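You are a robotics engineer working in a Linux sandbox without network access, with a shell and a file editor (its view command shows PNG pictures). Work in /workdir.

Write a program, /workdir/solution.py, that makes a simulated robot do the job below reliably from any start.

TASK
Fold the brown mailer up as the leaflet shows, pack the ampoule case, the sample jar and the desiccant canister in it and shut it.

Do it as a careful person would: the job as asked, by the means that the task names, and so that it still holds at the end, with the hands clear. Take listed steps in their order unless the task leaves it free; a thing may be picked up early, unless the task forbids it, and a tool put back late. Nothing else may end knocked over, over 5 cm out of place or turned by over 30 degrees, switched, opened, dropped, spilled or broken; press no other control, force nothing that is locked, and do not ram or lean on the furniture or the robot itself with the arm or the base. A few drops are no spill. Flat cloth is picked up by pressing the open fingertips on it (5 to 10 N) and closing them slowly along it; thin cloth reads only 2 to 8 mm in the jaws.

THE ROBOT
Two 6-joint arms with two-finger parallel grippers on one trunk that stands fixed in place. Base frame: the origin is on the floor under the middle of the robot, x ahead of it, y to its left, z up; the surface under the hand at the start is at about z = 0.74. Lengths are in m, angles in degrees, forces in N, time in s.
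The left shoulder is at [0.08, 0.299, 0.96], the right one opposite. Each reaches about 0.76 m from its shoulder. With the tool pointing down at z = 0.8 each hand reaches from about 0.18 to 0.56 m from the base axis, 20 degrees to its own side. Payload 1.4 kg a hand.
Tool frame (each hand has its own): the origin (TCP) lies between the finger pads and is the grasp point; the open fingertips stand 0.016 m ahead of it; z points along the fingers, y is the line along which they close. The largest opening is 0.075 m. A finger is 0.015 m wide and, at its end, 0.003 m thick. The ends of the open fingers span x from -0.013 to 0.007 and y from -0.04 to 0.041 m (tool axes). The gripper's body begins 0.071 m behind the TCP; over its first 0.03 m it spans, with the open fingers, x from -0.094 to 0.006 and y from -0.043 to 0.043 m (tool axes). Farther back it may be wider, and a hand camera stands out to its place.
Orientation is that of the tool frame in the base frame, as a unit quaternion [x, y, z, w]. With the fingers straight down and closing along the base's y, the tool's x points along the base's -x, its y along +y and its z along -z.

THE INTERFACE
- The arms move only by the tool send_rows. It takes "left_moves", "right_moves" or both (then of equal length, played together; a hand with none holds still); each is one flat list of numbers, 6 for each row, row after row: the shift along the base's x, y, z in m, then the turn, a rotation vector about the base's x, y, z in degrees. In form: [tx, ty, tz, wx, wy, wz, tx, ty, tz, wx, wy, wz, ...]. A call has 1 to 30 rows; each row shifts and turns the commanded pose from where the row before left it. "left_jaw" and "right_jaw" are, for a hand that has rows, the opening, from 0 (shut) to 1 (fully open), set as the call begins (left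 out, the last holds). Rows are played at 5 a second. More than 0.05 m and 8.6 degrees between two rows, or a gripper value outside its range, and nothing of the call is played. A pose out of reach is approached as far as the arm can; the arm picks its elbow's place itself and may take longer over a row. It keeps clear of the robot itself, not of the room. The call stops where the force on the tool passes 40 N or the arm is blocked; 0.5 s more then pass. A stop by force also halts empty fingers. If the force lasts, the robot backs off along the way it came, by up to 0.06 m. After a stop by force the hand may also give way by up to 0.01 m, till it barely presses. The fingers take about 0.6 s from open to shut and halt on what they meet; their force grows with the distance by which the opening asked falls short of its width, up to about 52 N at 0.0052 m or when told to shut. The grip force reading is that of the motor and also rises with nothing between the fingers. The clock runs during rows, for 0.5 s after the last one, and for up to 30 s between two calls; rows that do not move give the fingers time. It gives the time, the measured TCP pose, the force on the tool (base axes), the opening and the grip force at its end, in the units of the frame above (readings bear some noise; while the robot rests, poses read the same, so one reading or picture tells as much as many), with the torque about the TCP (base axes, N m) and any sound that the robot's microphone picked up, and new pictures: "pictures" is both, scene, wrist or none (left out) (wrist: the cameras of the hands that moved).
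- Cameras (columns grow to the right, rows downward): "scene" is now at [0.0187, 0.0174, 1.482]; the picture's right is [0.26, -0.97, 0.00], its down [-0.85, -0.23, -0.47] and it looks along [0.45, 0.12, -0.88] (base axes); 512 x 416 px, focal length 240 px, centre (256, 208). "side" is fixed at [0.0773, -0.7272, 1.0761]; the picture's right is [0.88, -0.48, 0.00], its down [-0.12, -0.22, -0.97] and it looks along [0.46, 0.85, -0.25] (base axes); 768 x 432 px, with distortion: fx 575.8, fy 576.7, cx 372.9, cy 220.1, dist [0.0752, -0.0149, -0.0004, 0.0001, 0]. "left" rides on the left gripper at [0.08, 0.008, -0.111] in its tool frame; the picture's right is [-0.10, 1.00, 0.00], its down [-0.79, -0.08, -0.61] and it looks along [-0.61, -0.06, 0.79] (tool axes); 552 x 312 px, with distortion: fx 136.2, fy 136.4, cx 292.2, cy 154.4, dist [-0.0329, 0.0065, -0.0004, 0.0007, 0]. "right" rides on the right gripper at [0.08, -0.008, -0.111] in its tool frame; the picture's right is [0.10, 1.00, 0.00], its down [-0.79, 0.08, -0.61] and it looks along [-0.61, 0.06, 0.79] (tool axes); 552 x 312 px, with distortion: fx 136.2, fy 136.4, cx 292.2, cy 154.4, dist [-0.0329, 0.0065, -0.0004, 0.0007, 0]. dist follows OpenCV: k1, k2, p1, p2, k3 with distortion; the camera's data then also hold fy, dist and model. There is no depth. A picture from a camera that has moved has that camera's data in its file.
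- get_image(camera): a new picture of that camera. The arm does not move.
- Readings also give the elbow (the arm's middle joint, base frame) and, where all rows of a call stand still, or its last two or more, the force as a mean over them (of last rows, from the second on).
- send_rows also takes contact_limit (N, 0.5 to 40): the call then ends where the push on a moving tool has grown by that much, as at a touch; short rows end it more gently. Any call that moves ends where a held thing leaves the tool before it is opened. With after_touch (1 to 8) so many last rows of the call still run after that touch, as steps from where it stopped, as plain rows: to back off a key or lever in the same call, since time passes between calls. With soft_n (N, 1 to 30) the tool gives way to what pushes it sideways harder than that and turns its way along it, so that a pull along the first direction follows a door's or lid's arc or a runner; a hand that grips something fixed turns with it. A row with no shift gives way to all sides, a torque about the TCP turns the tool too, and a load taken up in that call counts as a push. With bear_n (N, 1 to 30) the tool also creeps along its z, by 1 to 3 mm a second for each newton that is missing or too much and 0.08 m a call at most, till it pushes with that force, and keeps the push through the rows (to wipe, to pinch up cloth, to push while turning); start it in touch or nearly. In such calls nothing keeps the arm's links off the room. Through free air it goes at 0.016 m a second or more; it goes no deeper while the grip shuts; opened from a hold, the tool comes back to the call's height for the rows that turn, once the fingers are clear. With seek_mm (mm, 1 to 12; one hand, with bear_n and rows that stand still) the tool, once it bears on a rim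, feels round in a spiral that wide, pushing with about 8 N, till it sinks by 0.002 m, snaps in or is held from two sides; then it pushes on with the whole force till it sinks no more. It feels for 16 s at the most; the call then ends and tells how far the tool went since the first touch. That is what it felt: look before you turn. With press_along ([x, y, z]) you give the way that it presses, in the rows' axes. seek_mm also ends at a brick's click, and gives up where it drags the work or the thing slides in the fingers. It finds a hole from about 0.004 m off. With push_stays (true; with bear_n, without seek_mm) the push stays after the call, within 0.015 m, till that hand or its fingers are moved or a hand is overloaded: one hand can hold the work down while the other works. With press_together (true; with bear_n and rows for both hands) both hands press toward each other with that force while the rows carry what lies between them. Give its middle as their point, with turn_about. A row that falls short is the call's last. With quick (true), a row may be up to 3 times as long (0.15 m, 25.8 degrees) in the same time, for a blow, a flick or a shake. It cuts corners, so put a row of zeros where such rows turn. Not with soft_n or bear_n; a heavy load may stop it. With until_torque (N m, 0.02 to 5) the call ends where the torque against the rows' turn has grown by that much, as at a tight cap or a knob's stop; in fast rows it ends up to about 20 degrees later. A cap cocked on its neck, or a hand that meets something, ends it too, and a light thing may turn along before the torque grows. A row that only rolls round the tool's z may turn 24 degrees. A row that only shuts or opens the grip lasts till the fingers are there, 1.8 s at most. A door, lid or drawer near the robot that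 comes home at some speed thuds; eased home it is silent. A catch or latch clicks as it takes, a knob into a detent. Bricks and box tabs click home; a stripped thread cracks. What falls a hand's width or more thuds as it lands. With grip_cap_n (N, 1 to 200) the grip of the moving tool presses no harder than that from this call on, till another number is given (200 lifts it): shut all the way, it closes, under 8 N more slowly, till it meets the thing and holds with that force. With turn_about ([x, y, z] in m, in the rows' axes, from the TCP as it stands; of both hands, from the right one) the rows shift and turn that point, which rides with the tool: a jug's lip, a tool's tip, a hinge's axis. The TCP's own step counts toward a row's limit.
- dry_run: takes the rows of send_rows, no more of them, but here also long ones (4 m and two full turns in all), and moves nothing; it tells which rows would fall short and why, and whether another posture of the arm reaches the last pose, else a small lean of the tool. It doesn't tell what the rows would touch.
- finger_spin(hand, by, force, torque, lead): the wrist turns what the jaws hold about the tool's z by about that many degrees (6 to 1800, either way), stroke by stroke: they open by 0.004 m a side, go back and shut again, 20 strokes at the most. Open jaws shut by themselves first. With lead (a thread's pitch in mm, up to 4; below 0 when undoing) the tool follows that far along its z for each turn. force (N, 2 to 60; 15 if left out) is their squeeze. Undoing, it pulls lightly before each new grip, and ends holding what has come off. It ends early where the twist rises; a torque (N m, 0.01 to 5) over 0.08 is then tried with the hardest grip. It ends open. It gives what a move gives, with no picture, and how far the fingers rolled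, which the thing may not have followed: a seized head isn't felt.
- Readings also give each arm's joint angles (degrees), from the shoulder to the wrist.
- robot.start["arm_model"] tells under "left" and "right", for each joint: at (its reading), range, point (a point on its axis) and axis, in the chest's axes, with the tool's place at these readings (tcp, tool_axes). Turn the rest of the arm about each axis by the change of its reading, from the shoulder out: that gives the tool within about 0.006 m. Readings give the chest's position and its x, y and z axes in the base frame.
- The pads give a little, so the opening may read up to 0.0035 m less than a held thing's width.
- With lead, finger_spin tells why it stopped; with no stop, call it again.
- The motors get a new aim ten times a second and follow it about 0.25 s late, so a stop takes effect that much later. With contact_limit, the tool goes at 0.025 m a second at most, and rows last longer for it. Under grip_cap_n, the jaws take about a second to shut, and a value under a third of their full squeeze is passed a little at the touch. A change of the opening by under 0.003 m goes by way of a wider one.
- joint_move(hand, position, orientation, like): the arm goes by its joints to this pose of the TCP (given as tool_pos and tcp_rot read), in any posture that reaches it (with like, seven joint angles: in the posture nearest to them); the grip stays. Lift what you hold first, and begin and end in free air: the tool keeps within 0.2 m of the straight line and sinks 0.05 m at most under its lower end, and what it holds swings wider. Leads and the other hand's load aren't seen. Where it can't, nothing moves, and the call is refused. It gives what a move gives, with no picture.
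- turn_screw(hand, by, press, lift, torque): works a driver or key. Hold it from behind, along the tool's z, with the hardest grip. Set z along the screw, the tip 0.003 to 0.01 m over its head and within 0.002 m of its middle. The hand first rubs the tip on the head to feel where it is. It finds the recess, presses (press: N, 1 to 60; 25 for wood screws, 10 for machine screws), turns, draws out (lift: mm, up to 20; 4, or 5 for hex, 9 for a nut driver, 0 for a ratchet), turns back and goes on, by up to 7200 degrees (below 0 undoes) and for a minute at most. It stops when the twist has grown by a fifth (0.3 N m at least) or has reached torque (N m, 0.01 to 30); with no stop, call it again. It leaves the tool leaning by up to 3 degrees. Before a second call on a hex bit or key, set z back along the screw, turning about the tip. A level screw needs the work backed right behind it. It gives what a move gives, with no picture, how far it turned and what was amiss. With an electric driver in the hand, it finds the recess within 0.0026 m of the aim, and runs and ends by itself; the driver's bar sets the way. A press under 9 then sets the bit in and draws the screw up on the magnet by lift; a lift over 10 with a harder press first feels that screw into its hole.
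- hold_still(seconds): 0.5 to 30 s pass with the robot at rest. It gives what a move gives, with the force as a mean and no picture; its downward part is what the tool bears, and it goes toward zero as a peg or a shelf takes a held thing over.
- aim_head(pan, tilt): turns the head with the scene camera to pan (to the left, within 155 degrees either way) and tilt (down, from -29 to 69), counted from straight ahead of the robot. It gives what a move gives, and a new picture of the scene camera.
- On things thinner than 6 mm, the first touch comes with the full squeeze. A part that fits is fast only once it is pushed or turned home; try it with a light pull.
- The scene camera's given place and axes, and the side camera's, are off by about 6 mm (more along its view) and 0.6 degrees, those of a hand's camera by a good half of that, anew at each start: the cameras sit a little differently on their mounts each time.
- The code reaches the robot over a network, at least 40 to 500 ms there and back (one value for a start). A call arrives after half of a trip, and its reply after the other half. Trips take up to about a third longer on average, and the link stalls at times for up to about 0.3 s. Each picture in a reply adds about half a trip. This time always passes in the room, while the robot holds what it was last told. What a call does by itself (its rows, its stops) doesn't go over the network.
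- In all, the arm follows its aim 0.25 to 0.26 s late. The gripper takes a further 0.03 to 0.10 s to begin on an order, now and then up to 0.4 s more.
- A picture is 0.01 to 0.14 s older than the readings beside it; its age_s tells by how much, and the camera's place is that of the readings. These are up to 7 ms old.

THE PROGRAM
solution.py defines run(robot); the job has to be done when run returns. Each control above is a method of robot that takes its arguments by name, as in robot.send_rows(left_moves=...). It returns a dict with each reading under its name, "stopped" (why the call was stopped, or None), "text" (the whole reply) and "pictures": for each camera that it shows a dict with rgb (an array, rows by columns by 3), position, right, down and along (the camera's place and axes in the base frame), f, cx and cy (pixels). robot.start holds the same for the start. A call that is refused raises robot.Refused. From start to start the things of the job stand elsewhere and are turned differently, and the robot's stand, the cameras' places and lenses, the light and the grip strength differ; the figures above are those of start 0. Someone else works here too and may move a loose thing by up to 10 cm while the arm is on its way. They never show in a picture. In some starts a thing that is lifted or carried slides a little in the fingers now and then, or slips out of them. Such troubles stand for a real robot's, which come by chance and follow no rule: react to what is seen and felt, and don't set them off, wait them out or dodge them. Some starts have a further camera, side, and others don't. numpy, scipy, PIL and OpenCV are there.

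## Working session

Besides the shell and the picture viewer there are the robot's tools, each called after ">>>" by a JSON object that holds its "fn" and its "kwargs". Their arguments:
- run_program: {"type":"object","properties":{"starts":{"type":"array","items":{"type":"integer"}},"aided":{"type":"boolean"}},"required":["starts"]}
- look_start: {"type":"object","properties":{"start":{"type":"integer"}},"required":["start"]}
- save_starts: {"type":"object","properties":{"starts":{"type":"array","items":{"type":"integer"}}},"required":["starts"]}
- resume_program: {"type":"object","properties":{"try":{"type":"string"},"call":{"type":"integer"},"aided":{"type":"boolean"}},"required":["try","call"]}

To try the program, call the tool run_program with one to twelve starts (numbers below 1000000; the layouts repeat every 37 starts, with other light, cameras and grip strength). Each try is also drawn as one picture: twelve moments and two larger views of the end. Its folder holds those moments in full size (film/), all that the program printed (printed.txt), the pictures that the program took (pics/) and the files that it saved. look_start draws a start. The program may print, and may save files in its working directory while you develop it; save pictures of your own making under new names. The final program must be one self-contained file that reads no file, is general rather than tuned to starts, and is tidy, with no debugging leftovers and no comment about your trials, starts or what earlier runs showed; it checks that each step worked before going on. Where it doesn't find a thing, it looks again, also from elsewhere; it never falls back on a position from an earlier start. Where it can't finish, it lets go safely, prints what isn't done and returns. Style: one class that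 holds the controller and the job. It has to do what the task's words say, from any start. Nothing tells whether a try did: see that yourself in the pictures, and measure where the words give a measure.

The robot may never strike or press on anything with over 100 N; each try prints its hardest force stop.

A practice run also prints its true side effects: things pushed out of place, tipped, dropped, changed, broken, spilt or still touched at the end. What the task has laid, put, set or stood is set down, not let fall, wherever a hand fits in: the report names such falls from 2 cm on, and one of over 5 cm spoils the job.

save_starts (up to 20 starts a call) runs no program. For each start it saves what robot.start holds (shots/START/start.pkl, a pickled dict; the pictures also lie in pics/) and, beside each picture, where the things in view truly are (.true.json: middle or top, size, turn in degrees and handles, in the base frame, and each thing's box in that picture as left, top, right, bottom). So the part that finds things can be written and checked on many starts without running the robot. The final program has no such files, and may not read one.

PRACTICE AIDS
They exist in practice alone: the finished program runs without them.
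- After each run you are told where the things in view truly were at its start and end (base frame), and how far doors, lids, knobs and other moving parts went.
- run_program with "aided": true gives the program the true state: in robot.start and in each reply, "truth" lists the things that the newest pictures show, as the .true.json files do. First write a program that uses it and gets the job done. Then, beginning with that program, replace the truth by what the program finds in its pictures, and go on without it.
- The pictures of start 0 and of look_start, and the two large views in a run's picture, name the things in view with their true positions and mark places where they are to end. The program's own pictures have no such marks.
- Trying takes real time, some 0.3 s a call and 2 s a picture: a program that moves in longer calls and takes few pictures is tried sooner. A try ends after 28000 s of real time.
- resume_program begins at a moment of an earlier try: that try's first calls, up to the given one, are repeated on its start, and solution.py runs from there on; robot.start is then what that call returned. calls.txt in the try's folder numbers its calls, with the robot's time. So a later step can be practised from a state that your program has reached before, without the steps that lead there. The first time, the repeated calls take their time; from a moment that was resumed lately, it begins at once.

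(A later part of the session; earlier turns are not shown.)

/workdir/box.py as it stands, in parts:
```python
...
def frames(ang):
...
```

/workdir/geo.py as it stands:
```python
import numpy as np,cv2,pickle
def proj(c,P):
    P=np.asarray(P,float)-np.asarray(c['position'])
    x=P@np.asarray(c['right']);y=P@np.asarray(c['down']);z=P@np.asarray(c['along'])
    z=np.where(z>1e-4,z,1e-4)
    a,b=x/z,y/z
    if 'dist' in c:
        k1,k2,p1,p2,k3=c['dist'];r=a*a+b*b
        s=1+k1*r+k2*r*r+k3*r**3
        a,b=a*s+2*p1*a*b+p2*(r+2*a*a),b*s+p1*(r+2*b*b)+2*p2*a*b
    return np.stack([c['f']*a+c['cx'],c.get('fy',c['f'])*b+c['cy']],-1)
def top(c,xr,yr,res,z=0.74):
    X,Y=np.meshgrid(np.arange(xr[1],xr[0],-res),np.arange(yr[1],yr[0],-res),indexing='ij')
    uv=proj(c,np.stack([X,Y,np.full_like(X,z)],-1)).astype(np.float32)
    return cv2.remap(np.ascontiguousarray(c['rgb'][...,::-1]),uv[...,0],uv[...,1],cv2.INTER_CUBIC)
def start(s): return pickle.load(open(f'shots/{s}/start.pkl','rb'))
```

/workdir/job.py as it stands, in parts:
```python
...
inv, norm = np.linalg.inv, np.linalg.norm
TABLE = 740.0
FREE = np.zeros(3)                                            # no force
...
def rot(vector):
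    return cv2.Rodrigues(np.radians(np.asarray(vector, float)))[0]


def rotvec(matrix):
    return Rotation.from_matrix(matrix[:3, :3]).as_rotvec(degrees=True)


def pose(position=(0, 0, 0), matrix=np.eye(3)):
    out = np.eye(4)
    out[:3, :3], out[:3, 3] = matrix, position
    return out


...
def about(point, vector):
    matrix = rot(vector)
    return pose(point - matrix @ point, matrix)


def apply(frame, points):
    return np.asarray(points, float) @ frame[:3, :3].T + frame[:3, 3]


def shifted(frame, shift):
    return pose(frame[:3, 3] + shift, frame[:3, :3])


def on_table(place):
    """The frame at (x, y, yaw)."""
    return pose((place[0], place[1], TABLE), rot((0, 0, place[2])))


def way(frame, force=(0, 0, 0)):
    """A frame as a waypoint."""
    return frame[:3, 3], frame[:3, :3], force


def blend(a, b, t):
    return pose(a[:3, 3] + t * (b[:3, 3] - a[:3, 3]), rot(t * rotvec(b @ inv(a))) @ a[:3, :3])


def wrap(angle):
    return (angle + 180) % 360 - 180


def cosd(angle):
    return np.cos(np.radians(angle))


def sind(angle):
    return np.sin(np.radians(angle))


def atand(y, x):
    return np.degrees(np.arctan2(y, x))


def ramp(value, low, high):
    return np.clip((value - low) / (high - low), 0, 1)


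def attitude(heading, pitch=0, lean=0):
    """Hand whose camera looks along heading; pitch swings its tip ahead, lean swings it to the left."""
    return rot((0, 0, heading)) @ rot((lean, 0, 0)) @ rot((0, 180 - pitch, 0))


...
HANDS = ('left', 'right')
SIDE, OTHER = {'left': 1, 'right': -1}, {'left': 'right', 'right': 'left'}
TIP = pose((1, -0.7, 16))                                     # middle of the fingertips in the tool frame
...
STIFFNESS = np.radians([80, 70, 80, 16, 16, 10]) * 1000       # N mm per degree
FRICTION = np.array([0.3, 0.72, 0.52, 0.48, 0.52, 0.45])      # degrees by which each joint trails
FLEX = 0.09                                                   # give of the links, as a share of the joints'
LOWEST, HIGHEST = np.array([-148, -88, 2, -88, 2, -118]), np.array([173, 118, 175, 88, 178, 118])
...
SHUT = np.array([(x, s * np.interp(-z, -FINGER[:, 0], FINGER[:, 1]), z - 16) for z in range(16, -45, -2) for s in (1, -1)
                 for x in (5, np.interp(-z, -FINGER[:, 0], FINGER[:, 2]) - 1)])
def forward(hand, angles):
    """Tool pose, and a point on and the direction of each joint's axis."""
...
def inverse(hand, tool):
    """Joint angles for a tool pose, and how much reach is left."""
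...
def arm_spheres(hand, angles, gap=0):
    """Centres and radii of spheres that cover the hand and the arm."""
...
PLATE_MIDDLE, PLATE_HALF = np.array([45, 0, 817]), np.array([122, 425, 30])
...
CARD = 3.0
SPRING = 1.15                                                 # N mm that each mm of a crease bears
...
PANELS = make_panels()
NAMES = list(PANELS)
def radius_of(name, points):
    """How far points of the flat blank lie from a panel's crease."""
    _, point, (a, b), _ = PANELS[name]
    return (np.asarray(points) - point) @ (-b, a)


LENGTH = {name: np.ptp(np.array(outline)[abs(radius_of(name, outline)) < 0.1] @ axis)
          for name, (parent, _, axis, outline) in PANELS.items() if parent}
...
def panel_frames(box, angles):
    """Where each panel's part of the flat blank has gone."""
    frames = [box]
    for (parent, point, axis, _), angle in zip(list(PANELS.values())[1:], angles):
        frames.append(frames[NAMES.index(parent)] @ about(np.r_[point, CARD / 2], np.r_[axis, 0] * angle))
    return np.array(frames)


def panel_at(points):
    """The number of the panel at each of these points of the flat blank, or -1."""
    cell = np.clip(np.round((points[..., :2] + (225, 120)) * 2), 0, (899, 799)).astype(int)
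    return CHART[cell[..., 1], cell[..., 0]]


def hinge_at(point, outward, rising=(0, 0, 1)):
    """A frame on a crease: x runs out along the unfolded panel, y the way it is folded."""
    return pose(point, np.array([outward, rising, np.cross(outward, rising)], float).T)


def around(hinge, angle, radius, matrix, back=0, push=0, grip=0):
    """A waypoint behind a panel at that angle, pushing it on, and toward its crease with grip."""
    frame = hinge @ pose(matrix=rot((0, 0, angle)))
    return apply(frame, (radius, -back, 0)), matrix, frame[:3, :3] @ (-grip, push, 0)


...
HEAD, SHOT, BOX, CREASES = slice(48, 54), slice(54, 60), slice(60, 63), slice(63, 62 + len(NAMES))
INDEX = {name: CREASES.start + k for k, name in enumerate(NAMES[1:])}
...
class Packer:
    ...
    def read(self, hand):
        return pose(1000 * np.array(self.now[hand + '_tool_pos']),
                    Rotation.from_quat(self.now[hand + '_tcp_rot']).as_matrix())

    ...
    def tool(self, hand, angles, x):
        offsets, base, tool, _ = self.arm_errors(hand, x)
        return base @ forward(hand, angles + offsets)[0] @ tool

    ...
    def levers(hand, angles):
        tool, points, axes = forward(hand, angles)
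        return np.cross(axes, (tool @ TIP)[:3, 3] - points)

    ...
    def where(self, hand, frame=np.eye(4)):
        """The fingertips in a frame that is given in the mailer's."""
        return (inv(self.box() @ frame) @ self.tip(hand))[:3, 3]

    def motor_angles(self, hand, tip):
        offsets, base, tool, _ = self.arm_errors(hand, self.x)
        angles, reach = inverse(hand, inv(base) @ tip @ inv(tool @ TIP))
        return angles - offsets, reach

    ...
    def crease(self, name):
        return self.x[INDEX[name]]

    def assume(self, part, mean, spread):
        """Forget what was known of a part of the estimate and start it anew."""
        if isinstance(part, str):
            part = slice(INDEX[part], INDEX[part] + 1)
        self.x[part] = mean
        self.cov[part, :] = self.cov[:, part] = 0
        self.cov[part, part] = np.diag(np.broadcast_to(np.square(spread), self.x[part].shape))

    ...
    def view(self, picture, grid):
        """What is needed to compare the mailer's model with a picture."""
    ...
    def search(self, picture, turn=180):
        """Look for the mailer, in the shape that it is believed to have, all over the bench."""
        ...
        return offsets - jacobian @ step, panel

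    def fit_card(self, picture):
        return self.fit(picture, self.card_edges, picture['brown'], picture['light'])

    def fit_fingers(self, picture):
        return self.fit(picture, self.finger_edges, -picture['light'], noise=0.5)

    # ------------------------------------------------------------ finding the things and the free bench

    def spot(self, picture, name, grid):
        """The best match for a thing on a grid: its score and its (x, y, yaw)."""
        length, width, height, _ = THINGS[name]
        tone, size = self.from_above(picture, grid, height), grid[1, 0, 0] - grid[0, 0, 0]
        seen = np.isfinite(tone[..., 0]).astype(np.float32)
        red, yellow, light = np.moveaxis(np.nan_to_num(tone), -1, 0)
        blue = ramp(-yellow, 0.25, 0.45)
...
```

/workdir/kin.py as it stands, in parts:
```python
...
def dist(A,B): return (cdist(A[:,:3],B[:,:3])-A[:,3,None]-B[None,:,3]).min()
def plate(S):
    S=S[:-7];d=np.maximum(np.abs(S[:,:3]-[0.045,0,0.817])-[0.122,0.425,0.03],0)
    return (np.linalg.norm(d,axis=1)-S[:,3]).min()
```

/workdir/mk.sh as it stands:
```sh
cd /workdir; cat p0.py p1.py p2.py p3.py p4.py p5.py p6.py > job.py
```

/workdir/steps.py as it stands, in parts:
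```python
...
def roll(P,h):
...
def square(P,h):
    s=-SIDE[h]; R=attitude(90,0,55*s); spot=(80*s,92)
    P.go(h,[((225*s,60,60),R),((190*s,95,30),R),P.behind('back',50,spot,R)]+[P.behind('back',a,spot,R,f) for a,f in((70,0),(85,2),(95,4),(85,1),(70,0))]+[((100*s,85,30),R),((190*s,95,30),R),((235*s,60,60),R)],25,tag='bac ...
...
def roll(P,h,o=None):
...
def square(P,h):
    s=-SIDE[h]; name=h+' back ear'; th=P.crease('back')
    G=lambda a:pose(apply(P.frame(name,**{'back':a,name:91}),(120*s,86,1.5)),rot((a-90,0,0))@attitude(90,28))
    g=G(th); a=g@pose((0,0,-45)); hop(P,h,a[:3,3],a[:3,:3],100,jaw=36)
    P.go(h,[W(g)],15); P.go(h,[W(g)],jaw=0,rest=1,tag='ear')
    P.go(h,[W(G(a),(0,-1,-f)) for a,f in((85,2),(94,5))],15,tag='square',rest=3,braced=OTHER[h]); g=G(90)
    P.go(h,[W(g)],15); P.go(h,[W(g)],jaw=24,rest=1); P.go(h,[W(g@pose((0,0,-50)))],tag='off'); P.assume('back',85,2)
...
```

View /workdir/v/a.png

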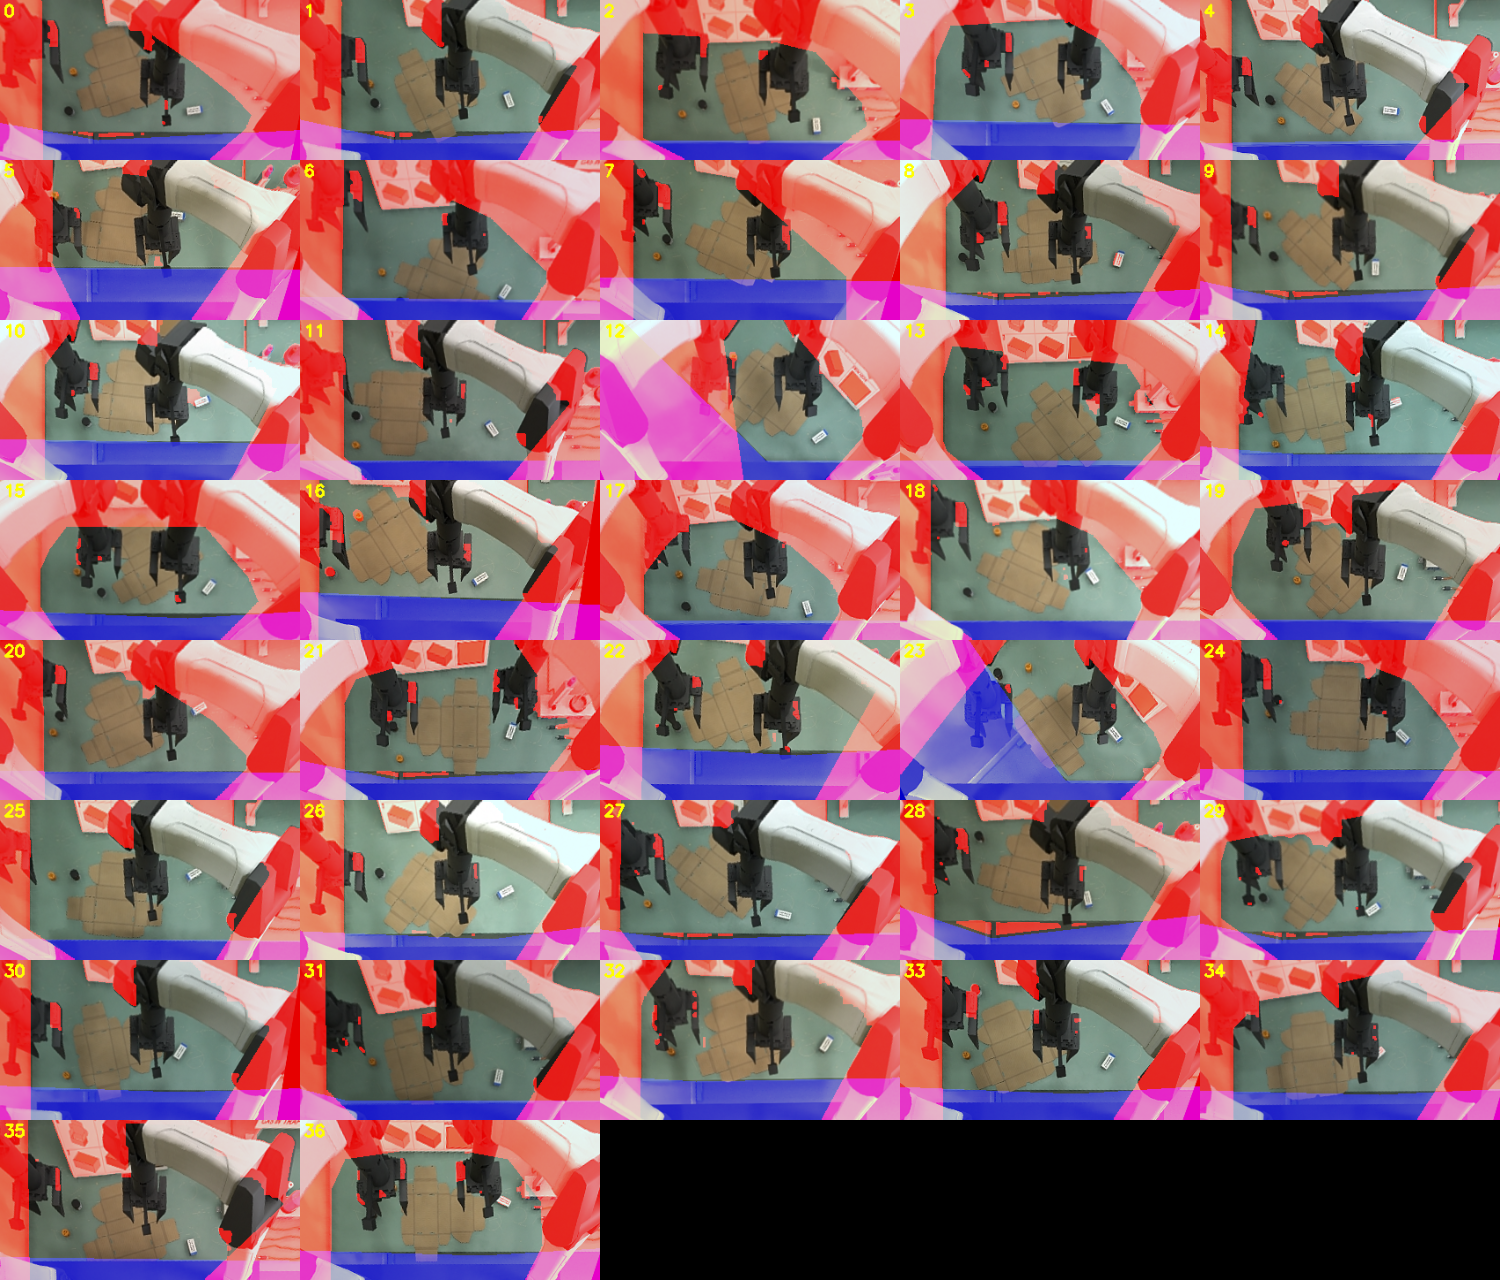

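```bash
cd /workdir; cat > p4.py <<'E'
    # ------------------------------------------------------------ moving

    def restart(self, hand):
        """Take the hand's present place as the one it was sent to."""
        self.sent[hand] = self.read(hand)
        self.angles[hand], self.slack[hand] = inverse(hand, self.sent[hand])[0], np.zeros(6)
        self.aim[hand] = (self.tip(hand), FREE)

    def at(self, point, matrix, force=FREE):
        """A waypoint given in the mailer's frame: fingertips there, pushing with that force."""
        box = self.box()
        return box @ pose(point, matrix), box[:3, :3] @ force

    def command(self, hand, tip, force):
        """The pose to send so that the soft, sticky joints bring the fingertips there and push with that force."""
        angles = self.motor_angles(hand, tip)[0]
        angles = angles + (1 + FLEX) * self.levers(hand, angles) @ force / STIFFNESS
        self.slack[hand] = np.clip(self.slack[hand] + 3 * (angles - self.angles[hand]), -FRICTION, FRICTION)
        self.angles[hand] = angles
        return forward(hand, np.clip(angles + self.slack[hand], LOWEST + 1, HIGHEST - 1))[0]

    def route(self, hand, waypoints, step):
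        """The waypoints with enough others between them for one row each."""
        path, (a, pull) = [], self.aim[hand]
        for b, push in waypoints:
            count = int(max(norm(b[:3, 3] - a[:3, 3]) / step, norm(rotvec(b @ inv(a))) / 6.5, norm(push - pull) / 5) + 0.99)
            path += [(blend(a, b, t), pull + t * (push - pull)) for t in np.linspace(0, 1, max(count, 1) + 1)[1:]]
            a, pull = b, push
        return path

    def plan_rows(self, routes, rest, braced):
        """The rows for these routes, each with the number of its waypoint; a braced hand pushes against the other."""
        rows = []
        for i in range(max(map(len, routes.values())) + rest):
            goals = {}
            for hand, route in routes.items():
                self.aim[hand] = route[min(i, len(route) - 1)]
                goals[hand] = self.command(hand, *self.aim[hand])
                if braced:
                    tip, press = self.aim[OTHER[hand]]
                    goals[OTHER[hand]] = self.command(OTHER[hand], tip, press - self.aim[hand][1] * (0.5, 0.5, 0))
            steps = {h: np.r_[(goal - self.sent[h])[:3, 3] / 1000, rotvec(goal @ inv(self.sent[h]))]
                     for h, goal in goals.items()}
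            parts = 1 + int(max(max(norm(s[:3]) / 0.049, norm(s[3:]) / 8.5) for s in steps.values()))
            rows += parts * [(i, {h: s / parts for h, s in steps.items()})]
            self.sent.update(goals)
        return rows

    def send(self, rows, jaws, **options):
        """Play some rows; gives why they were stopped, or None."""
        self.jaw.update(jaws)
        options.update({h + '_moves': [float(v) for row in rows for v in row[h]] for h in rows[0]})
        options.update({h + '_jaw': float(np.clip(gap / 75, 0, 1)) for h, gap in jaws.items()})
        self.now = self.robot.send_rows(**options)
        self.clicks += (self.now.get('heard') or '').count('click')
        if self.now['stopped']:
            for hand in HANDS:
                self.restart(hand)
        for hand, shift, turn in re.findall(r'(left|right) hand out of reach.*?short by ([\d.]+) m and ([\d.]+)', self.now['text']):
            self.adrift.add(hand)
            if float(shift) > 0.012 or float(turn) > 5:
                self.restart(hand)
                raise RuntimeError(f'the {hand} hand fell short of its aim')
        return self.now['stopped']

    def move(self, paths, step=35, jaws=(), rest=0, braced=False, pictures='none', again=2, **options):
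        """Take one or both hands through their waypoints; a stop that leaves the work undisturbed is got over."""
        routes = {hand: self.route(hand, waypoints, step) for hand, waypoints in paths.items()}
        rows = self.plan_rows(routes, rest, braced)
        holding = {h: [aim] for h, aim in self.aim.items() if h not in paths and aim[1].any()}
        for first in range(0, len(rows), 30):
            reason = self.send([row for _, row in rows[first:first + 30]], dict(jaws),
                               pictures=pictures if first + 30 >= len(rows) else 'none', **options)
            if not reason:
                continue
            row = re.search(r'row (\d+)', reason)
            if not (again and row and ('left the tool' in reason or any(f'({h} hand)' in reason for h in holding))):
                raise RuntimeError(reason)
            if holding:
                self.move(holding, again=0)
            done = rows[min(first + int(row[1]) - 1, len(rows) - 1)][0]
            remainder = {h: route[min(done, len(route) - 1):] for h, route in routes.items()}
            return self.move(remainder, step, jaws, rest, braced, pictures, again - 1, **options)

    def go(self, hand, waypoints, step=35, jaw=None, **options):
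        """Take one hand through waypoints that are given in the mailer's frame."""
        self.move({hand: [self.at(*w) for w in waypoints]}, step, {} if jaw is None else {hand: jaw}, **options)

    def both(self, waypoints, step=20, jaw=None, **options):
        """Take both hands through waypoints; these come from a function of the hand."""
        self.move({h: [self.at(*w) for w in waypoints(h)] for h in HANDS}, step,
                  {} if jaw is None else dict.fromkeys(HANDS, jaw), **options)

    def grip(self, hands, gap, rows=3, **options):
        """Work the jaws with the arms at rest."""
        reason = self.send([dict.fromkeys(hands, np.zeros(6))] * rows, dict.fromkeys(hands, gap), **options)
        if reason:
            raise RuntimeError(reason)

    def wait(self, seconds):
        self.now = self.robot.hold_still(seconds=seconds)

    def reaches(self, hand, tip, spare=12):
        """Whether the arm can take that pose and keep clear of its own plate."""
        angles, reach = self.motor_angles(hand, tip)
        if reach < spare or (angles < LOWEST + 5).any() or (angles > HIGHEST - 5).any():
            return False
        spheres = arm_spheres(hand, angles, 40)[:-6]
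        return (norm((abs(spheres[:, :3] - PLATE_MIDDLE) - PLATE_HALF).clip(0), axis=1) - spheres[:, 3]).min() > 12

    def flight(self, hand, tip, height):
        """Waypoints up to that height, over by the joints, so that the wrist turns the way it can, and down."""
        start, end = (shifted(f, (0, 0, max(TABLE + height - f[2, 3], 0))) for f in (self.aim[hand][0], tip))
        a, b = self.motor_angles(hand, start)[0], self.motor_angles(hand, end)[0]
        path = [pose(blend(start, end, t)[:3, 3], self.tool(hand, a + t * (b - a), self.x)[:3, :3])
                for t in np.linspace(0, 1, int(abs(b - a).max() / 25) + 2)[1:-1]]
        rises, sinks = int(start[2, 3] > self.aim[hand][0][2, 3] + 1), int(end[2, 3] > tip[2, 3] + 1)
        return [(frame, FREE) for frame in [start] * 2 * rises + path + [end] * 2 * sinks + [tip]]

    def fly(self, tips, height, jaw=None, **options):
        """Take hands to poses in the base frame, crossing at that height at least."""
        self.move({h: self.flight(h, tip, height) for h, tip in tips.items()}, 42,
                  {} if jaw is None else dict.fromkeys(tips, jaw), **options)

    def hop(self, hand, point, matrix, height, jaw=None, **options):
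        self.fly({hand: self.at(point, matrix)[0]}, height, jaw, **options)

    def press(self, hand, spot, matrix, force):
        """Hold the mailer down at that spot with shut fingers."""
        z = CARD + 3 * abs(matrix[2, 1]) + 7 * abs(matrix[2, 0])
        self.go(hand, [((*spot, 40), matrix), ((*spot, 12), matrix), ((*spot, z), matrix),
                       ((*spot, z), matrix, (0, 0, -force))], 25, jaw=0)

    def release(self, hands, distance=30):
        """Stop pushing, and draw back: upright hands straight up, leaning ones along their fingers."""
        paths = {}
        for hand in hands:
            tip = self.aim[hand][0]
            back = np.array([0, 0, 1]) if tip[2, 2] < -0.8 else -tip[:3, 2]
            paths[hand] = [(tip, FREE), (shifted(tip, distance * back), FREE)]
        self.move(paths)

    def let_go(self):
        """After a setback: take the load off, open what grips and draw the low hands back."""
        self.move({h: [(self.tip(h), FREE)] for h in HANDS})
        for hand in HANDS:
            gripping = self.gap(hand) > self.jaw[hand] + 1
            self.grip([hand], self.gap(hand) + 16 * gripping, grip_cap_n=200)
        low = [hand for hand in HANDS if self.tip(hand)[2, 3] < TABLE + 190]
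        if low:
            self.release(low, 70)

    def settle(self):
        """In free air, make sure of the commands of hands that fell short."""
        for hand in sorted(self.adrift):
            try:
                place, turn = self.now[hand + '_tool_pos'], self.now[hand + '_tcp_rot']
                sent = self.read(hand)
                self.now = self.robot.joint_move(hand=hand, position=place, orientation=turn)
                self.sent[hand] = sent
            except self.robot.Refused:
                continue
        self.adrift.clear()

    def park(self, hands, **options):
        """Take hands out of the way, and out of the head camera's view."""
        self.fly({h: pose((330, 292 * SIDE[h], TABLE + 320), attitude(0, 28)) for h in hands}, 190, **options)

    def stand_by(self, hands=HANDS, height=130, jaw=None):
        """Take hands beside the mailer, where their cameras see it."""
        box = self.box()
        x, y = np.clip(box[:2, 3], (350, -110), (450, 130))
        self.fly({h: pose((x, y + SIDE[h] * (170 + 120 * max(SIDE[h] * box[1, 1], 0)), TABLE + height),
                          attitude(-60 * SIDE[h], 10)) for h in hands}, 110, jaw, pictures='both')
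        if len(hands) == 2:
            self.settle()

    def until(self, what, done, step, check, tries=3):
        """Repeat a step until a check shows that it has worked."""
        for _ in range(tries):
            if done():
                return
            try:
                step()
                check()
            except RuntimeError as setback:
                print(f'Setback with {what}: {setback}')
                self.let_go()
                check()
        if not done():
            raise RuntimeError(f'could not manage {what}')

    # ------------------------------------------------------------ feeling and bending panels

    def frame(self, name, changes=()):
        """A panel's frame in the mailer's, with some creases at other angles than now."""
        changes = dict(changes)
        return panel_frames(np.eye(4), [changes.get(n, self.crease(n)) for n in INDEX])[NAMES.index(name)]

    @staticmethod
    def standoff(name, spot, matrix):
        """How far behind a spot of a panel the tips of shut fingers are when the fingers touch it."""
        outline = SHUT @ matrix.T
        over = panel_at(outline + (*spot[:2], 0)) == NAMES.index(name)
        over[:4] = True
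        return outline[over, 2].max()

    def behind(self, name, angle, spot, matrix, push=0, crease=None):
        """A waypoint with the shut fingers at a spot of a panel's outside, when its crease, or another, is at that angle."""
        frame = self.frame(name, {crease or name: angle})
        return apply(frame, (*spot, -self.standoff(name, spot, frame[:3, :3].T @ matrix))), matrix, push * frame[:3, 2]

    def felt(self, hand, name, angle):
        """The angle, near the given one, at which a panel lies against the fingers."""
        for _ in range(4):
            tip = inv(self.box() @ self.frame(name, {name: angle})) @ self.tip(hand)
            angle += atand(tip[2, 3] + self.standoff(name, tip[:2, 3], tip[:3, :3]), radius_of(name, tip[:2, 3]))
        return angle

    def bend(self, hand, name, angle, goal, spot, matrix, stride=25):
        """Push a panel round its crease in strides, each with the force that the last one showed to be needed."""
        needed, extra = SPRING * LENGTH[name] / radius_of(name, spot), 0
        for _ in range(int((goal - angle) / stride) + 5):
            aim = min(angle + stride, goal + 2)
            self.go(hand, [self.behind(name, a, spot, matrix, needed + extra) for a in np.linspace(angle, aim, 4)[1:]],
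                    15, braced=True)
            angle = self.felt(hand, name, aim)
            extra = np.clip(self.effort(hand) @ self.frame(name, {name: angle})[:3, 2] - needed, -1.5, 12)
            if angle > goal - 3:
                break
        return angle

E
cat > p6.py <<'E'
    # ------------------------------------------------------------ the front and back walls
    # For these the mailer lies across: one hand works from the lid's side, the other from the front wall's.

    def across(self):
        """The hand on the lid's side, the other, the line along which they work, and their attitude for a lean."""
        hand = 'left' if self.box()[1, 1] > 0 else 'right'
        return hand, OTHER[hand], -30 * SIDE[hand], lambda lean: attitude(90 - 90 * SIDE[hand], 0, -SIDE[hand] * lean)

    def lift_end(self):
        """Lift the lid's end by friction on its edge, so far that it stays up and a finger fits under it."""
        hand, _, u, lean = self.across()
        hinge, radius, upright = hinge_at((u, 115.2, 0), (0, 1, 0)), 155.8, lean(0)

        def edge(out, up, inward=0, down=0):
            return apply(hinge, (radius + out, up, 0)), upright, (0, -inward, -down)

        for _ in range(5):
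            self.go(hand, [edge(7, 14), edge(6, 4), edge(6, 0, 0, 1.5), edge(2, 0, 0, 1.5), edge(-1, 0, 2, 2),
                           edge(-1, 0, 9, 2)], 10, jaw=0, braced=True)
            self.go(hand, [edge(-1, 1, 9)] + [around(hinge, a, radius - 1, upright, 0, min(a / 14, 1.2), 9)
                                              for a in (6, 15, 28, 40, 50)], braced=True)
            x, y, _ = self.where(hand, hinge)
            angle, reached = atand(y, x), np.hypot(x, y)
            if abs(reached - radius) < 12:
                down = ((1, reached, 4.5), (0.7, radius - 1, 4.5), (0.4, radius - 1, 3), (0.3, radius + 2, 0))
                self.go(hand, [around(hinge, angle * t, r, upright, grip=grip) for t, r, grip in down] + [edge(12, 25)],
                        braced=True)
                return
            self.go(hand, [around(hinge, angle, radius + 13, upright), edge(12, 30)], braced=True)
        raise RuntimeError('the fingers slip off the end of the lid')

    def under_lid(self, holding_spot, holding_lean, force):
        """Hold the mailer down at a spot, and bring a finger under the lid's end."""
        hand, other, u, lean = self.across()
        flat = apply(self.frame('tuck'), (0, 268, 0))[2] < 16
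        self.fly({other: self.at((u, holding_spot, 75), lean(holding_lean))[0],
                  hand: self.at((u, 285, 50), lean(0 if flat else 55))[0]}, 90, jaw=0)
        self.press(other, (u, holding_spot), lean(holding_lean), force)
        if flat:
            self.lift_end()
        self.go(hand, [((u, 284, 14), lean(55)), ((u, 272, 5), lean(55)), ((u, 250, 6), lean(55))], 15)

    def crease_front(self):
        """Break the front crease by swinging all else up about it."""
        hand, other, u, lean = self.across()
        self.under_lid(-72, -25, 20)
        hinge = hinge_at((u, -54, 1.5), (0, 1, 0))
        up = ((6, 301), (15, 294), (25, 284), (35, 277), (45, 273), (55, 270), (66, 268), (75, 268))
        self.go(hand, [around(hinge, a, r, lean(55), 4, 0.7) for a, r in up])
        self.go(hand, [around(hinge, a, r, lean(55), 4) for a, r in ((55, 272), (40, 280), (26, 292), (16, 305), (10, 340))], 45)
        self.release([other])
        self.expect({'front': 16, 'lid': 14})

    def overfold(self, hand, wall, angle, spot, matrix):
        """Fold a wall in until its ears give way, so that it springs back no farther than upright."""
        self.bend(hand, wall, angle, 130, spot, matrix)
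        spot = (spot[0], spot[1] + 2 * np.sign(spot[1]))
        self.go(hand, [self.behind(wall, 140, spot, matrix, 10)], 15, braced=True)
        for force in (22, 24, 26, 28) if wall == 'front' else (26, 27, 28, 29):
            self.go(hand, [self.behind(wall, 147, spot, matrix, force)], 15, braced=True)
            self.wait(8)
            if self.felt(hand, wall, 147) > 158:
                break
        self.wait(5)
        spot = (spot[0], 100 * np.sign(spot[1]))
        self.go(hand, [self.behind(wall, a, spot, matrix, max(a - 85, 0) / 12) for a in (130, 110, 90, 72)], braced=True)
        self.expect({wall: 92, f'left {wall} ear': -44, f'right {wall} ear': -44})

    def fold_front(self):
        hand, other, u, lean = self.across()
        self.fly({hand: self.at((u, 50, 70), lean(45))[0], other: self.at((u, -130, 40), lean(-52))[0]}, 90, jaw=0)
        self.press(hand, (u, 16), lean(45), 18)
        self.go(other, [((u, -122, 14), lean(-52)), ((u, -112, 6), lean(-52)),
                        around(hinge_at((u, -54, 1.5), (0, -1, 0)), 18, 46, lean(-52), 4)], 15)
        self.overfold(other, 'front', 15, (u, -103), lean(-52))
        self.go(other, [((u, -85, 80), lean(-52))])
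        self.release([hand])

    def fold_back(self):
        hand, other, u, lean = self.across()
        if self.crease('back') < 28:
            self.under_lid(-22, -3, 15)
            hinge = hinge_at((u, 54, 1.5), (0, 1, 0))
            self.go(hand, [around(hinge, a, 198, lean(55), 4, 1) for a in (8, 20, 35, 50, 65, 80, 92)], 40)
            self.go(hand, [around(hinge, a, 198, lean(55), 4) for a in (75, 55, 35)] + [((u, 228, 60), lean(55))])
        else:
            self.fly({other: self.at((u, -22, 75), lean(-3))[0], hand: self.at((u, 285, 50), lean(55))[0]}, 90, jaw=0)
            self.press(other, (u, -22), lean(-3), 15)
        self.go(hand, [((u, v, z), lean(55)) for v, z in ((200, 25), (150, 14), (110, 14), (98, 18))])
        self.overfold(hand, 'back', 25, (u, 106), lean(55))
        self.go(hand, [((u, v, z), lean(55)) for v, z in ((110, 25), (250, 30), (290, 60))])
        self.release([other], 80)
        self.expect({'lid': -46})

    def expect(self, creases):
        for name, angle in creases.items():
            self.assume(name, angle, 4)

    def look(self, doubts=(), guesses=({},), hands=HANDS):
        self.stand_by(hands)
        self.inspect(doubts, guesses, ('scene', *hands))

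    def raise_walls(self):
        def ears(wall, angle):
            return {f'{hand} {wall} ear': angle for hand in HANDS}

        def look_at_front():
            self.look({'front': (0, 110), 'lid': (-5, 45), 'back': (-5, 20), **ears('front', (-60, 5))},
                      ({}, {'front': 5, **ears('front', 0)}))

        def look_at_back():
            self.look({'back': (0, 110), 'lid': (-70, 45), 'tuck': (-15, 20), 'front': (70, 110), **ears('back', (-60, 5))},
                      ({}, {'back': 30, 'lid': 20, **ears('back', 0)}))

        self.until('the front wall', lambda: self.crease('front') > 82,
                   lambda: self.fold_front() if self.crease('front') > 9 else self.crease_front(), look_at_front, 6)
        self.until('the back wall', lambda: self.crease('back') > 82, self.fold_back, look_at_back)

    def carry(self, goal):
        """Hold the mailer by its front wall and take it toward that place, as far as one grasp allows."""
        box, end, options = self.box(), on_table(goal), []
        path = [blend(box, end, t) for t in np.linspace(0, 1, 11)]
        for hand in HANDS:
            for u, heading, pitch in [(u, h, p) for p in (0, 25) for u in (35, -35, 62, -62) for h in (0, 180)]:
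                grasp = pose(apply(self.frame('front'), (u, -90, 1.5)),
                             rot((90 - self.crease('front'), 0, 0)) @ attitude(heading, pitch))
                good = [self.reaches(hand, frame @ grasp) and self.reaches(hand, frame @ grasp @ pose((0, 0, -50)), 20)
                        for frame in path]
                options.append(((good + [False]).index(False), SIDE[hand] * box[1, 1] < 0.5, -len(options), hand, grasp))
        count, _, _, hand, grasp = max(options)
        if count < 2:
            raise RuntimeError('the front wall is out of reach')
        self.park([OTHER[hand]])
        self.hop(hand, *way(grasp @ pose((0, 0, -45)))[:2], 90, jaw=30)
        self.go(hand, [way(grasp)], 15)
        self.pinch([hand])
        held = inv(self.tip(hand)) @ box
        self.move({hand: [(frame @ grasp, FREE) for frame in path[1:count]]}, 20)
        box = self.tip(hand) @ held
        self.assume(BOX, (box[0, 3], box[1, 3], atand(box[1, 0], box[0, 0])), (5, 5, 3))
        self.grip([hand], 30)
        self.release([hand], 45)

    def pinch(self, hands):
        """Shut the jaws on one thickness of card."""
        self.grip(hands, 0)
        if not all(1 < self.gap(hand) < 5 for hand in hands):
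            raise RuntimeError('the fingers did not meet the card')

    def is_at(self, goal, shift, turn):
        return norm(self.x[BOX][:2] - goal[:2]) < shift and abs(wrap(self.x[BOX][2] - goal[2])) < turn

    def bring(self, goal, shift, turn):
        """Carry the mailer to a place unless it is that near already."""
        self.until('turning the mailer', lambda: self.is_at(goal, shift, turn), lambda: self.carry(goal), self.look, 4)

    # ------------------------------------------------------------ the ears and the sides
    # From here on the lid points away from the robot, and each hand works on its own side, where u has the sign s.

    def hold_floor(self, hand, v=0, force=15):
        """Hold the floor down for the other hand; moving toward the front wall, the fingers stand it upright."""
        u, matrix = -42 * SIDE[hand], attitude(90, 22, -15 * SIDE[hand])
        self.hop(hand, (u, 0, 70), matrix, 100, jaw=0)
        self.go(hand, [((u, v / 6, 14), matrix), ((u, v, 13), matrix)], 20)
        self.go(hand, [((u, v, 6), matrix), ((u, v, 6), matrix, (0, 0, -force))], 10)

    def leave_floor(self, hand):
        tip = inv(self.box()) @ self.aim[hand][0]
        middle = pose((tip[0, 3], -4, 20), tip[:3, :3])
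        self.go(hand, [way(tip), way(shifted(tip, (0, 0, 8))), way(middle), way(shifted(middle, (0, 0, 75)))])

    def fold_ear(self, hand, wall):
        """Push an ear right round against its wall, so that it springs back to about square."""
        s, name = -SIDE[hand], f'{hand} {wall} ear'
        angle, spot = self.crease(name), (123 * s, 79 if wall == 'back' else -79)
        if wall == 'front':
            matrix = attitude(90 + 20 * s, 25, 6 * s)
            start = self.behind(name, min(angle, 0) - 25, spot, matrix)[0]
            self.hop(hand, start + (0, -10, 60), matrix, 80, jaw=0)
            self.go(hand, [(start, matrix)], 20)
            angle = self.bend(hand, name, min(angle, 0), 20, spot, matrix, 33)
            matrix = attitude(90 + 35 * s, 25, 30 * s)
        else:
            angle, matrix = 0, attitude(90, 25, 52 * s)
            self.hop(hand, (175 * s, 0, 60), matrix, 60, jaw=0)
            self.go(hand, [((165 * s, 112, 45), matrix)])
            self.go(hand, [((140 * s, 112, 24), matrix), ((116 * s, 112, 18), matrix), ((118 * s, 85, 20), matrix, (0, -1, 0)),
                           self.behind(name, 0, spot, matrix, 1.5)], 20)
        angle = self.bend(hand, name, angle, 165, spot, matrix, 40)
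        self.wait(5)
        back = [self.behind(name, a, spot, matrix, max(a - 90, 0) / 35) for a in (130, 105, 80, 65)]
        self.go(hand, back, 15)
        self.go(hand, [(back[-1][0] + (40 * s, 0, 20), matrix)], 25)
        self.expect({name: 0.58 * angle})

    def open_ears(self, hand):
        return [wall for wall in ('front', 'back') if self.crease(f'{hand} {wall} ear') < 76]

    def fold_ears(self, hand):
        self.hold_floor(OTHER[hand], -29, 17)
        for wall in self.open_ears(hand):
            self.fold_ear(hand, wall)
        self.leave_floor(OTHER[hand])

    def ear_grasp(self, hand, wall, angle):
        """The grasp that holds an ear square to its wall, and the wall at that angle."""
        s, t, name = -SIDE[hand], 1 if wall == 'back' else -1, f'{hand} {wall} ear'
        point = apply(self.frame(name, {wall: angle, name: 90}), (s * (118 + 2 * t), 82 * t, 1.5))
        return pose(point, rot((t * (angle - 90), 0, 0)) @ attitude(90, 28 if wall == 'back' else 15))

    def square_ear(self, hand, wall):
        """Take hold of an ear, and by it set its wall upright."""
        grasp = self.ear_grasp(hand, wall, self.crease(wall))
        self.hop(hand, grasp[:3, 3] + (0, 0, 48), grasp[:3, :3], 78, jaw=34)
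        self.go(hand, [way(grasp)], 15)
        self.pinch([hand])
        self.go(hand, [way(self.ear_grasp(hand, wall, 93), (0, 0, -2))], 10, rest=3)
        self.go(hand, [way(self.ear_grasp(hand, wall, 90))], 10)
        self.expect({wall: 90, f'{hand} {wall} ear': 90})

    def leave_ear(self, hand):
        self.grip([hand], 24)
        self.release([hand], 50)

    def crease_side(self, hand):
        """Square a side's ears, then break its crease by tipping the mailer over it."""
        s = -SIDE[hand]
        self.hold_floor(OTHER[hand])
        self.square_ear(hand, 'front')
        self.leave_ear(hand)
        self.square_ear(hand, 'back')
        self.leave_floor(OTHER[hand])
        if self.crease(hand + ' outer') < 14:
            self.park([OTHER[hand]])
            for wall_angle, tilts, rest in ((93, (14, 28, 42, 55), 8), (90, (42, 28, 14, 0), 0)):
                grasp = self.ear_grasp(hand, 'back', wall_angle)
                self.go(hand, [way(about(np.array([93.3 * s, 0, 1.5]), (0, s * a, 0)) @ grasp, (0, 0, -1.5)) for a in tilts],
                        20, rest=rest)
            self.expect({hand + ' outer': 26})
        self.leave_ear(hand)

    def straddle(self, hand, outer, rim, inner, lean, gap=None, reach=40, push=2.8, hug=0):
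        """A waypoint with the upper fingertip on the inner wall, and the gap that lays the lower one on the outer."""
        s, angles = -SIDE[hand], {hand + ' outer': outer, hand + ' rim': rim, hand + ' inner': inner}
        inside, outside = self.frame(hand + ' inner', angles), self.frame(hand + ' outer', angles)
        upper, line = apply(inside, (s * (158 + reach), 0, 0)), np.array([-s * cosd(lean), 0, sind(lean)])
        gap = gap or apply(inv(outside), upper)[2] / (line @ outside[:3, 2])
        return (upper - line * gap / 2, attitude(90, 15, s * lean), push * inside[:3, 2] + hug * outside[:3, 2]), gap

    def roll_side(self, hand):
        """Raise a side, roll its inner wall over the ears and lock the tabs."""
        s, angle = -SIDE[hand], self.crease(hand + ' outer')
        hinge, matrix = hinge_at((93.3 * s, 0, 1.5), (s, 0, 0)), attitude(90, 15, 35 * s)
        self.hold_floor(OTHER[hand])
        if self.crease(hand + ' rim') + self.crease(hand + ' inner') < 40:
            start = around(hinge, min(angle, 40) - 12, 112, matrix, 4)
            self.hop(hand, start[0] + (24 * s, 0, 25), matrix, 85, jaw=0)
            rising = ((min(angle, 40), 108), (45, 104), (65, 101), (80, 98), (88, 96))
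            self.go(hand, [(start[0] + (24 * s, 0, 0), matrix), start]
                    + [around(hinge, a, r, matrix, 4, 1.3) for a, r in rising], 25, braced=True)
            for gap in (19, 38, 56):
                self.go(hand, [self.straddle(hand, 88, 4, 2, 38, gap + 6 * (gap < 50), 32, 1.5)[0]], 15, jaw=gap, braced=True)
            stages = ((20, 42, 36, 0), (35, 42, 39, 0), (50, 42, 42, 0), (66, 34, 43, 1), (82, 24, 44, 2))
            self.go(hand, [self.straddle(hand, 90, rim, 12, lean, 56.5, reach, hug=hug)[0] for rim, lean, reach, hug in stages],
                    15, braced=True)
        else:
            matrix, half = attitude(90, 15, 42 * s), 37.5 * np.array([-s * cosd(42), 0, sind(42)])
            lower = [around(hinge, a, r, matrix, push=push) for a, r, push in
                     ((angle - 14, 80, 0), (angle - 6, 60, 0), ((angle + 90) / 2, 46, 2), (90, 34, 3))]
            self.hop(hand, lower[0][0] + half + (10 * s, 0, 25), matrix, 110, jaw=75)
            self.go(hand, [(point + half, matrix, force) for point, _, force in lower], 15, braced=True)
            self.go(hand, [self.straddle(hand, 90, 82, 12, 24, 56, 44, hug=2)[0]], 10, jaw=56, braced=True)
        for inner, lean in ((28, 15), (48, 8)):
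            waypoint, gap = self.straddle(hand, 90, 96, inner, lean, reach=47, push=3, hug=2)
            self.go(hand, [waypoint], 10, jaw=gap, braced=True)
        self.lock_side(hand)
        self.release([hand], 70)
        self.leave_floor(OTHER[hand])

    def lock_side(self, hand):
        """Squeeze the double wall and draw it down until both tabs are heard to click."""
        s, self.clicks = -SIDE[hand], 0

        def astride(gap, z, outward=0, down=0):
            return (s * (94.8 - gap / 2), 0, z), attitude(90, 12), (s * outward, 0, -down)

        self.go(hand, [astride(36, 13, -2, 2), astride(26, 10, 0, 2)], 8, jaw=36, braced=True)
        for harder in (0, 2, 4):
            self.grip([hand], 0, 8, grip_cap_n=26)
            if self.clicks < 2:
                self.go(hand, [astride(10, 10), astride(10, 10), astride(10, 4, 5, 8), astride(10, 4, 5, 16 + harder)], 8,
                        rest=3, grip_cap_n=9 + 1.5 * harder)
                self.go(hand, [astride(10, self.where(hand)[2])], 8)
            if self.clicks >= 2:
                self.locked.add(hand)
                break
            self.grip([hand], 14)
            self.go(hand, [astride(14, 13)], 8)
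        self.grip([hand], 30, grip_cap_n=200)

    def look_at_side(self, hand):
        outer, rim, inner = (f'{hand} {part}' for part in ('outer', 'rim', 'inner'))
        shut = {outer: 90, rim: 84, inner: 96}
        if hand in self.locked:
            self.expect(shut)
            self.look({outer: (20, 95)}, ({}, {outer: 39, rim: 68, inner: 41}))
        else:
            self.look({outer: (0, 95), rim: (0, 90), inner: (0, 100)}, ({}, shut, {outer: 39, rim: 68, inner: 41}))
        if self.crease(outer) > 80 and self.crease(rim) + self.crease(inner) > 150:
            self.expect(shut)
            self.locked.add(hand)
        else:
            self.locked.discard(hand)

    def close_sides(self, place):
        def look_at_ears(hand):
            self.look({f'{hand} front ear': (-60, 125), f'{hand} back ear': (-60, 125), 'front': (55, 105),
                       'back': (55, 105), 'lid': (-70, -20), hand + ' outer': (0, 40)})

        for hand in HANDS[::-1]:
            self.until(f'the {hand} ears', lambda: not self.open_ears(hand), lambda: self.fold_ears(hand),
                       lambda: look_at_ears(hand))
        for hand in HANDS[::-1]:
            self.bring(place, 30, 12)
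            self.until(f'the {hand} side', lambda: self.crease(hand + ' outer') > 14, lambda: self.crease_side(hand),
                       lambda: look_at_ears(hand))
        for hand in HANDS[::-1]:
            self.bring(place, 30, 12)
            self.until(f'locking the {hand} side', lambda: hand in self.locked, lambda: self.roll_side(hand),
                       lambda: self.look_at_side(hand))

    # ------------------------------------------------------------ the lid

    def wing_grasp(self, hand, angle, out=22):
        s, name = -SIDE[hand], hand + ' wing'
        return self.frame(name, {name: angle}) @ pose((s * (82 + out), 176.2, 1.5), np.array([[0, 0, -s], [-1, 0, 0], [0, s, 0]]))

    def crease_wings(self):
        """Take both wings and turn each in beyond square, while the other hand steadies the lid."""
        inward = self.frame('lid')[:3, 2]

        def beside(hand, out):
            return self.wing_grasp(hand, 0, out)[:3, 3] - 3 * inward, self.wing_grasp(hand, 24)[:3, :3]

        self.fly({h: self.at(*beside(h, 72))[0] for h in HANDS}, 130, jaw=44)
        self.both(lambda h: [beside(h, 24)], 15)
        self.both(lambda h: [way(self.wing_grasp(h, 24))], 4, jaw=0, rest=2)
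        for right, left in (((24, 110), (24, 50)), ((110, 50), (50, 110)), ((50, 55), (110, 55))):
            self.both(lambda h: [way(self.wing_grasp(h, a)) for a in np.linspace(*(left if h == 'left' else right), 5)[1:]],
                      rest=8 * (max(right[1], left[1]) > 90))
        self.grip(HANDS, 30, 2)
        self.both(lambda h: [way(self.wing_grasp(h, 55, 65))])
        self.expect({h + ' wing': 55 for h in HANDS})

    def pinch_wings(self):
        """Squeeze both wings flat against the lid, so that they spring back to about square."""
        def astride(hand, angle, gap, push=0, away=0):
            s, name = -SIDE[hand], hand + ' wing'
            wing, slant = self.frame(name, {name: angle}), self.wing_grasp(hand, 20)
            point = apply(wing, (s * 116, 176, 0)) - self.frame(name, {name: 20})[:3, 2] * gap / 2
            return point + (s * away, 0, 0), slant[:3, :3], push * wing[:3, 2]

        self.fly({h: self.at(*astride(h, 50, 47, away=45))[0] for h in HANDS}, 100, jaw=47)
        self.both(lambda h: [astride(h, a, 47, push) for a, push in ((50, 0), (70, 2), (90, 3), (110, 3), (125, 2))], 12)
        self.both(lambda h: [astride(h, 148, 29)], 6, jaw=29)
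        self.both(lambda h: [astride(h, 160, 24)], 6)
        self.grip(HANDS, 0, 15, grip_cap_n=15)
        self.both(lambda h: [astride(h, 125, 47)], 6, jaw=47, grip_cap_n=200)
        self.both(lambda h: [astride(h, 100, 47), astride(h, 90, 47, away=45)], 15)
        self.expect({h + ' wing': 98 for h in HANDS})

    def fold_wings(self):
        def least():
            return min(self.crease(h + ' wing') for h in HANDS)

        self.until('the wings', lambda: least() > 86, lambda: self.pinch_wings() if least() > 35 else self.crease_wings(),
                   lambda: self.look({'left wing': (0, 125), 'right wing': (0, 125), 'lid': (-70, -15)}), 5)

    def hold_rim(self):
        """The left hand holds the mailer down by its left side, if it does not already."""
        if not self.aim['left'][1].any():
            matrix = attitude(90, 10, -24)
            self.hop('left', (-90, -10, 85), matrix, 110, jaw=0)
            self.go('left', [((-90, -10, 68), matrix), ((-90, -10, 64), matrix), ((-90, -10, 64), matrix, (0, 0, -27))], 10)

    def lower_lid(self):
        """Push the lid shut once, its tuck still straight, so that it stays leaning over the mailer."""
        def behind(angle, push=0):
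            return self.behind('tuck', angle, (58, 238), attitude(90, 10, np.interp(angle, (-10, 70), (75, 35))), push, 'lid')

        self.hold_rim()
        angle = self.crease('lid')
        point, matrix, _ = behind(angle - 8)
        self.hop('right', point + (45, 0, 0), matrix, 130, jaw=0)
        self.go('right', [(point, matrix)], 20)
        self.go('right', [behind(a, np.interp(a, (angle, 40, 88), (0.5, 1.5, 2))) for a in np.linspace(angle, 88, 8)], 18,
                braced=True, rest=10)
        self.go('right', [behind(70, 0.5), behind(50), behind(30), (behind(30)[0] + (50, 0, 10), behind(30)[1])], 20)
        self.expect({'lid': 50})

    def fold_tuck(self):
        """Take the tuck and fold it down, raising the lid as it goes."""
        def grasp(lid, tuck, out=28):
            return way(self.frame('tuck', {'lid': lid, 'tuck': tuck})
                       @ pose((28, 216.8 + out, 1.5), rot((0, 0, -38)) @ np.array([[1, 0, 0], [0, 0, -1], [0, 1, 0]])))

        self.hold_rim()
        start = np.array([self.crease('lid'), self.crease('tuck')])
        self.hop('right', *grasp(*start, 75)[:2], 170, jaw=50)
        self.go('right', [grasp(*start)], 15)
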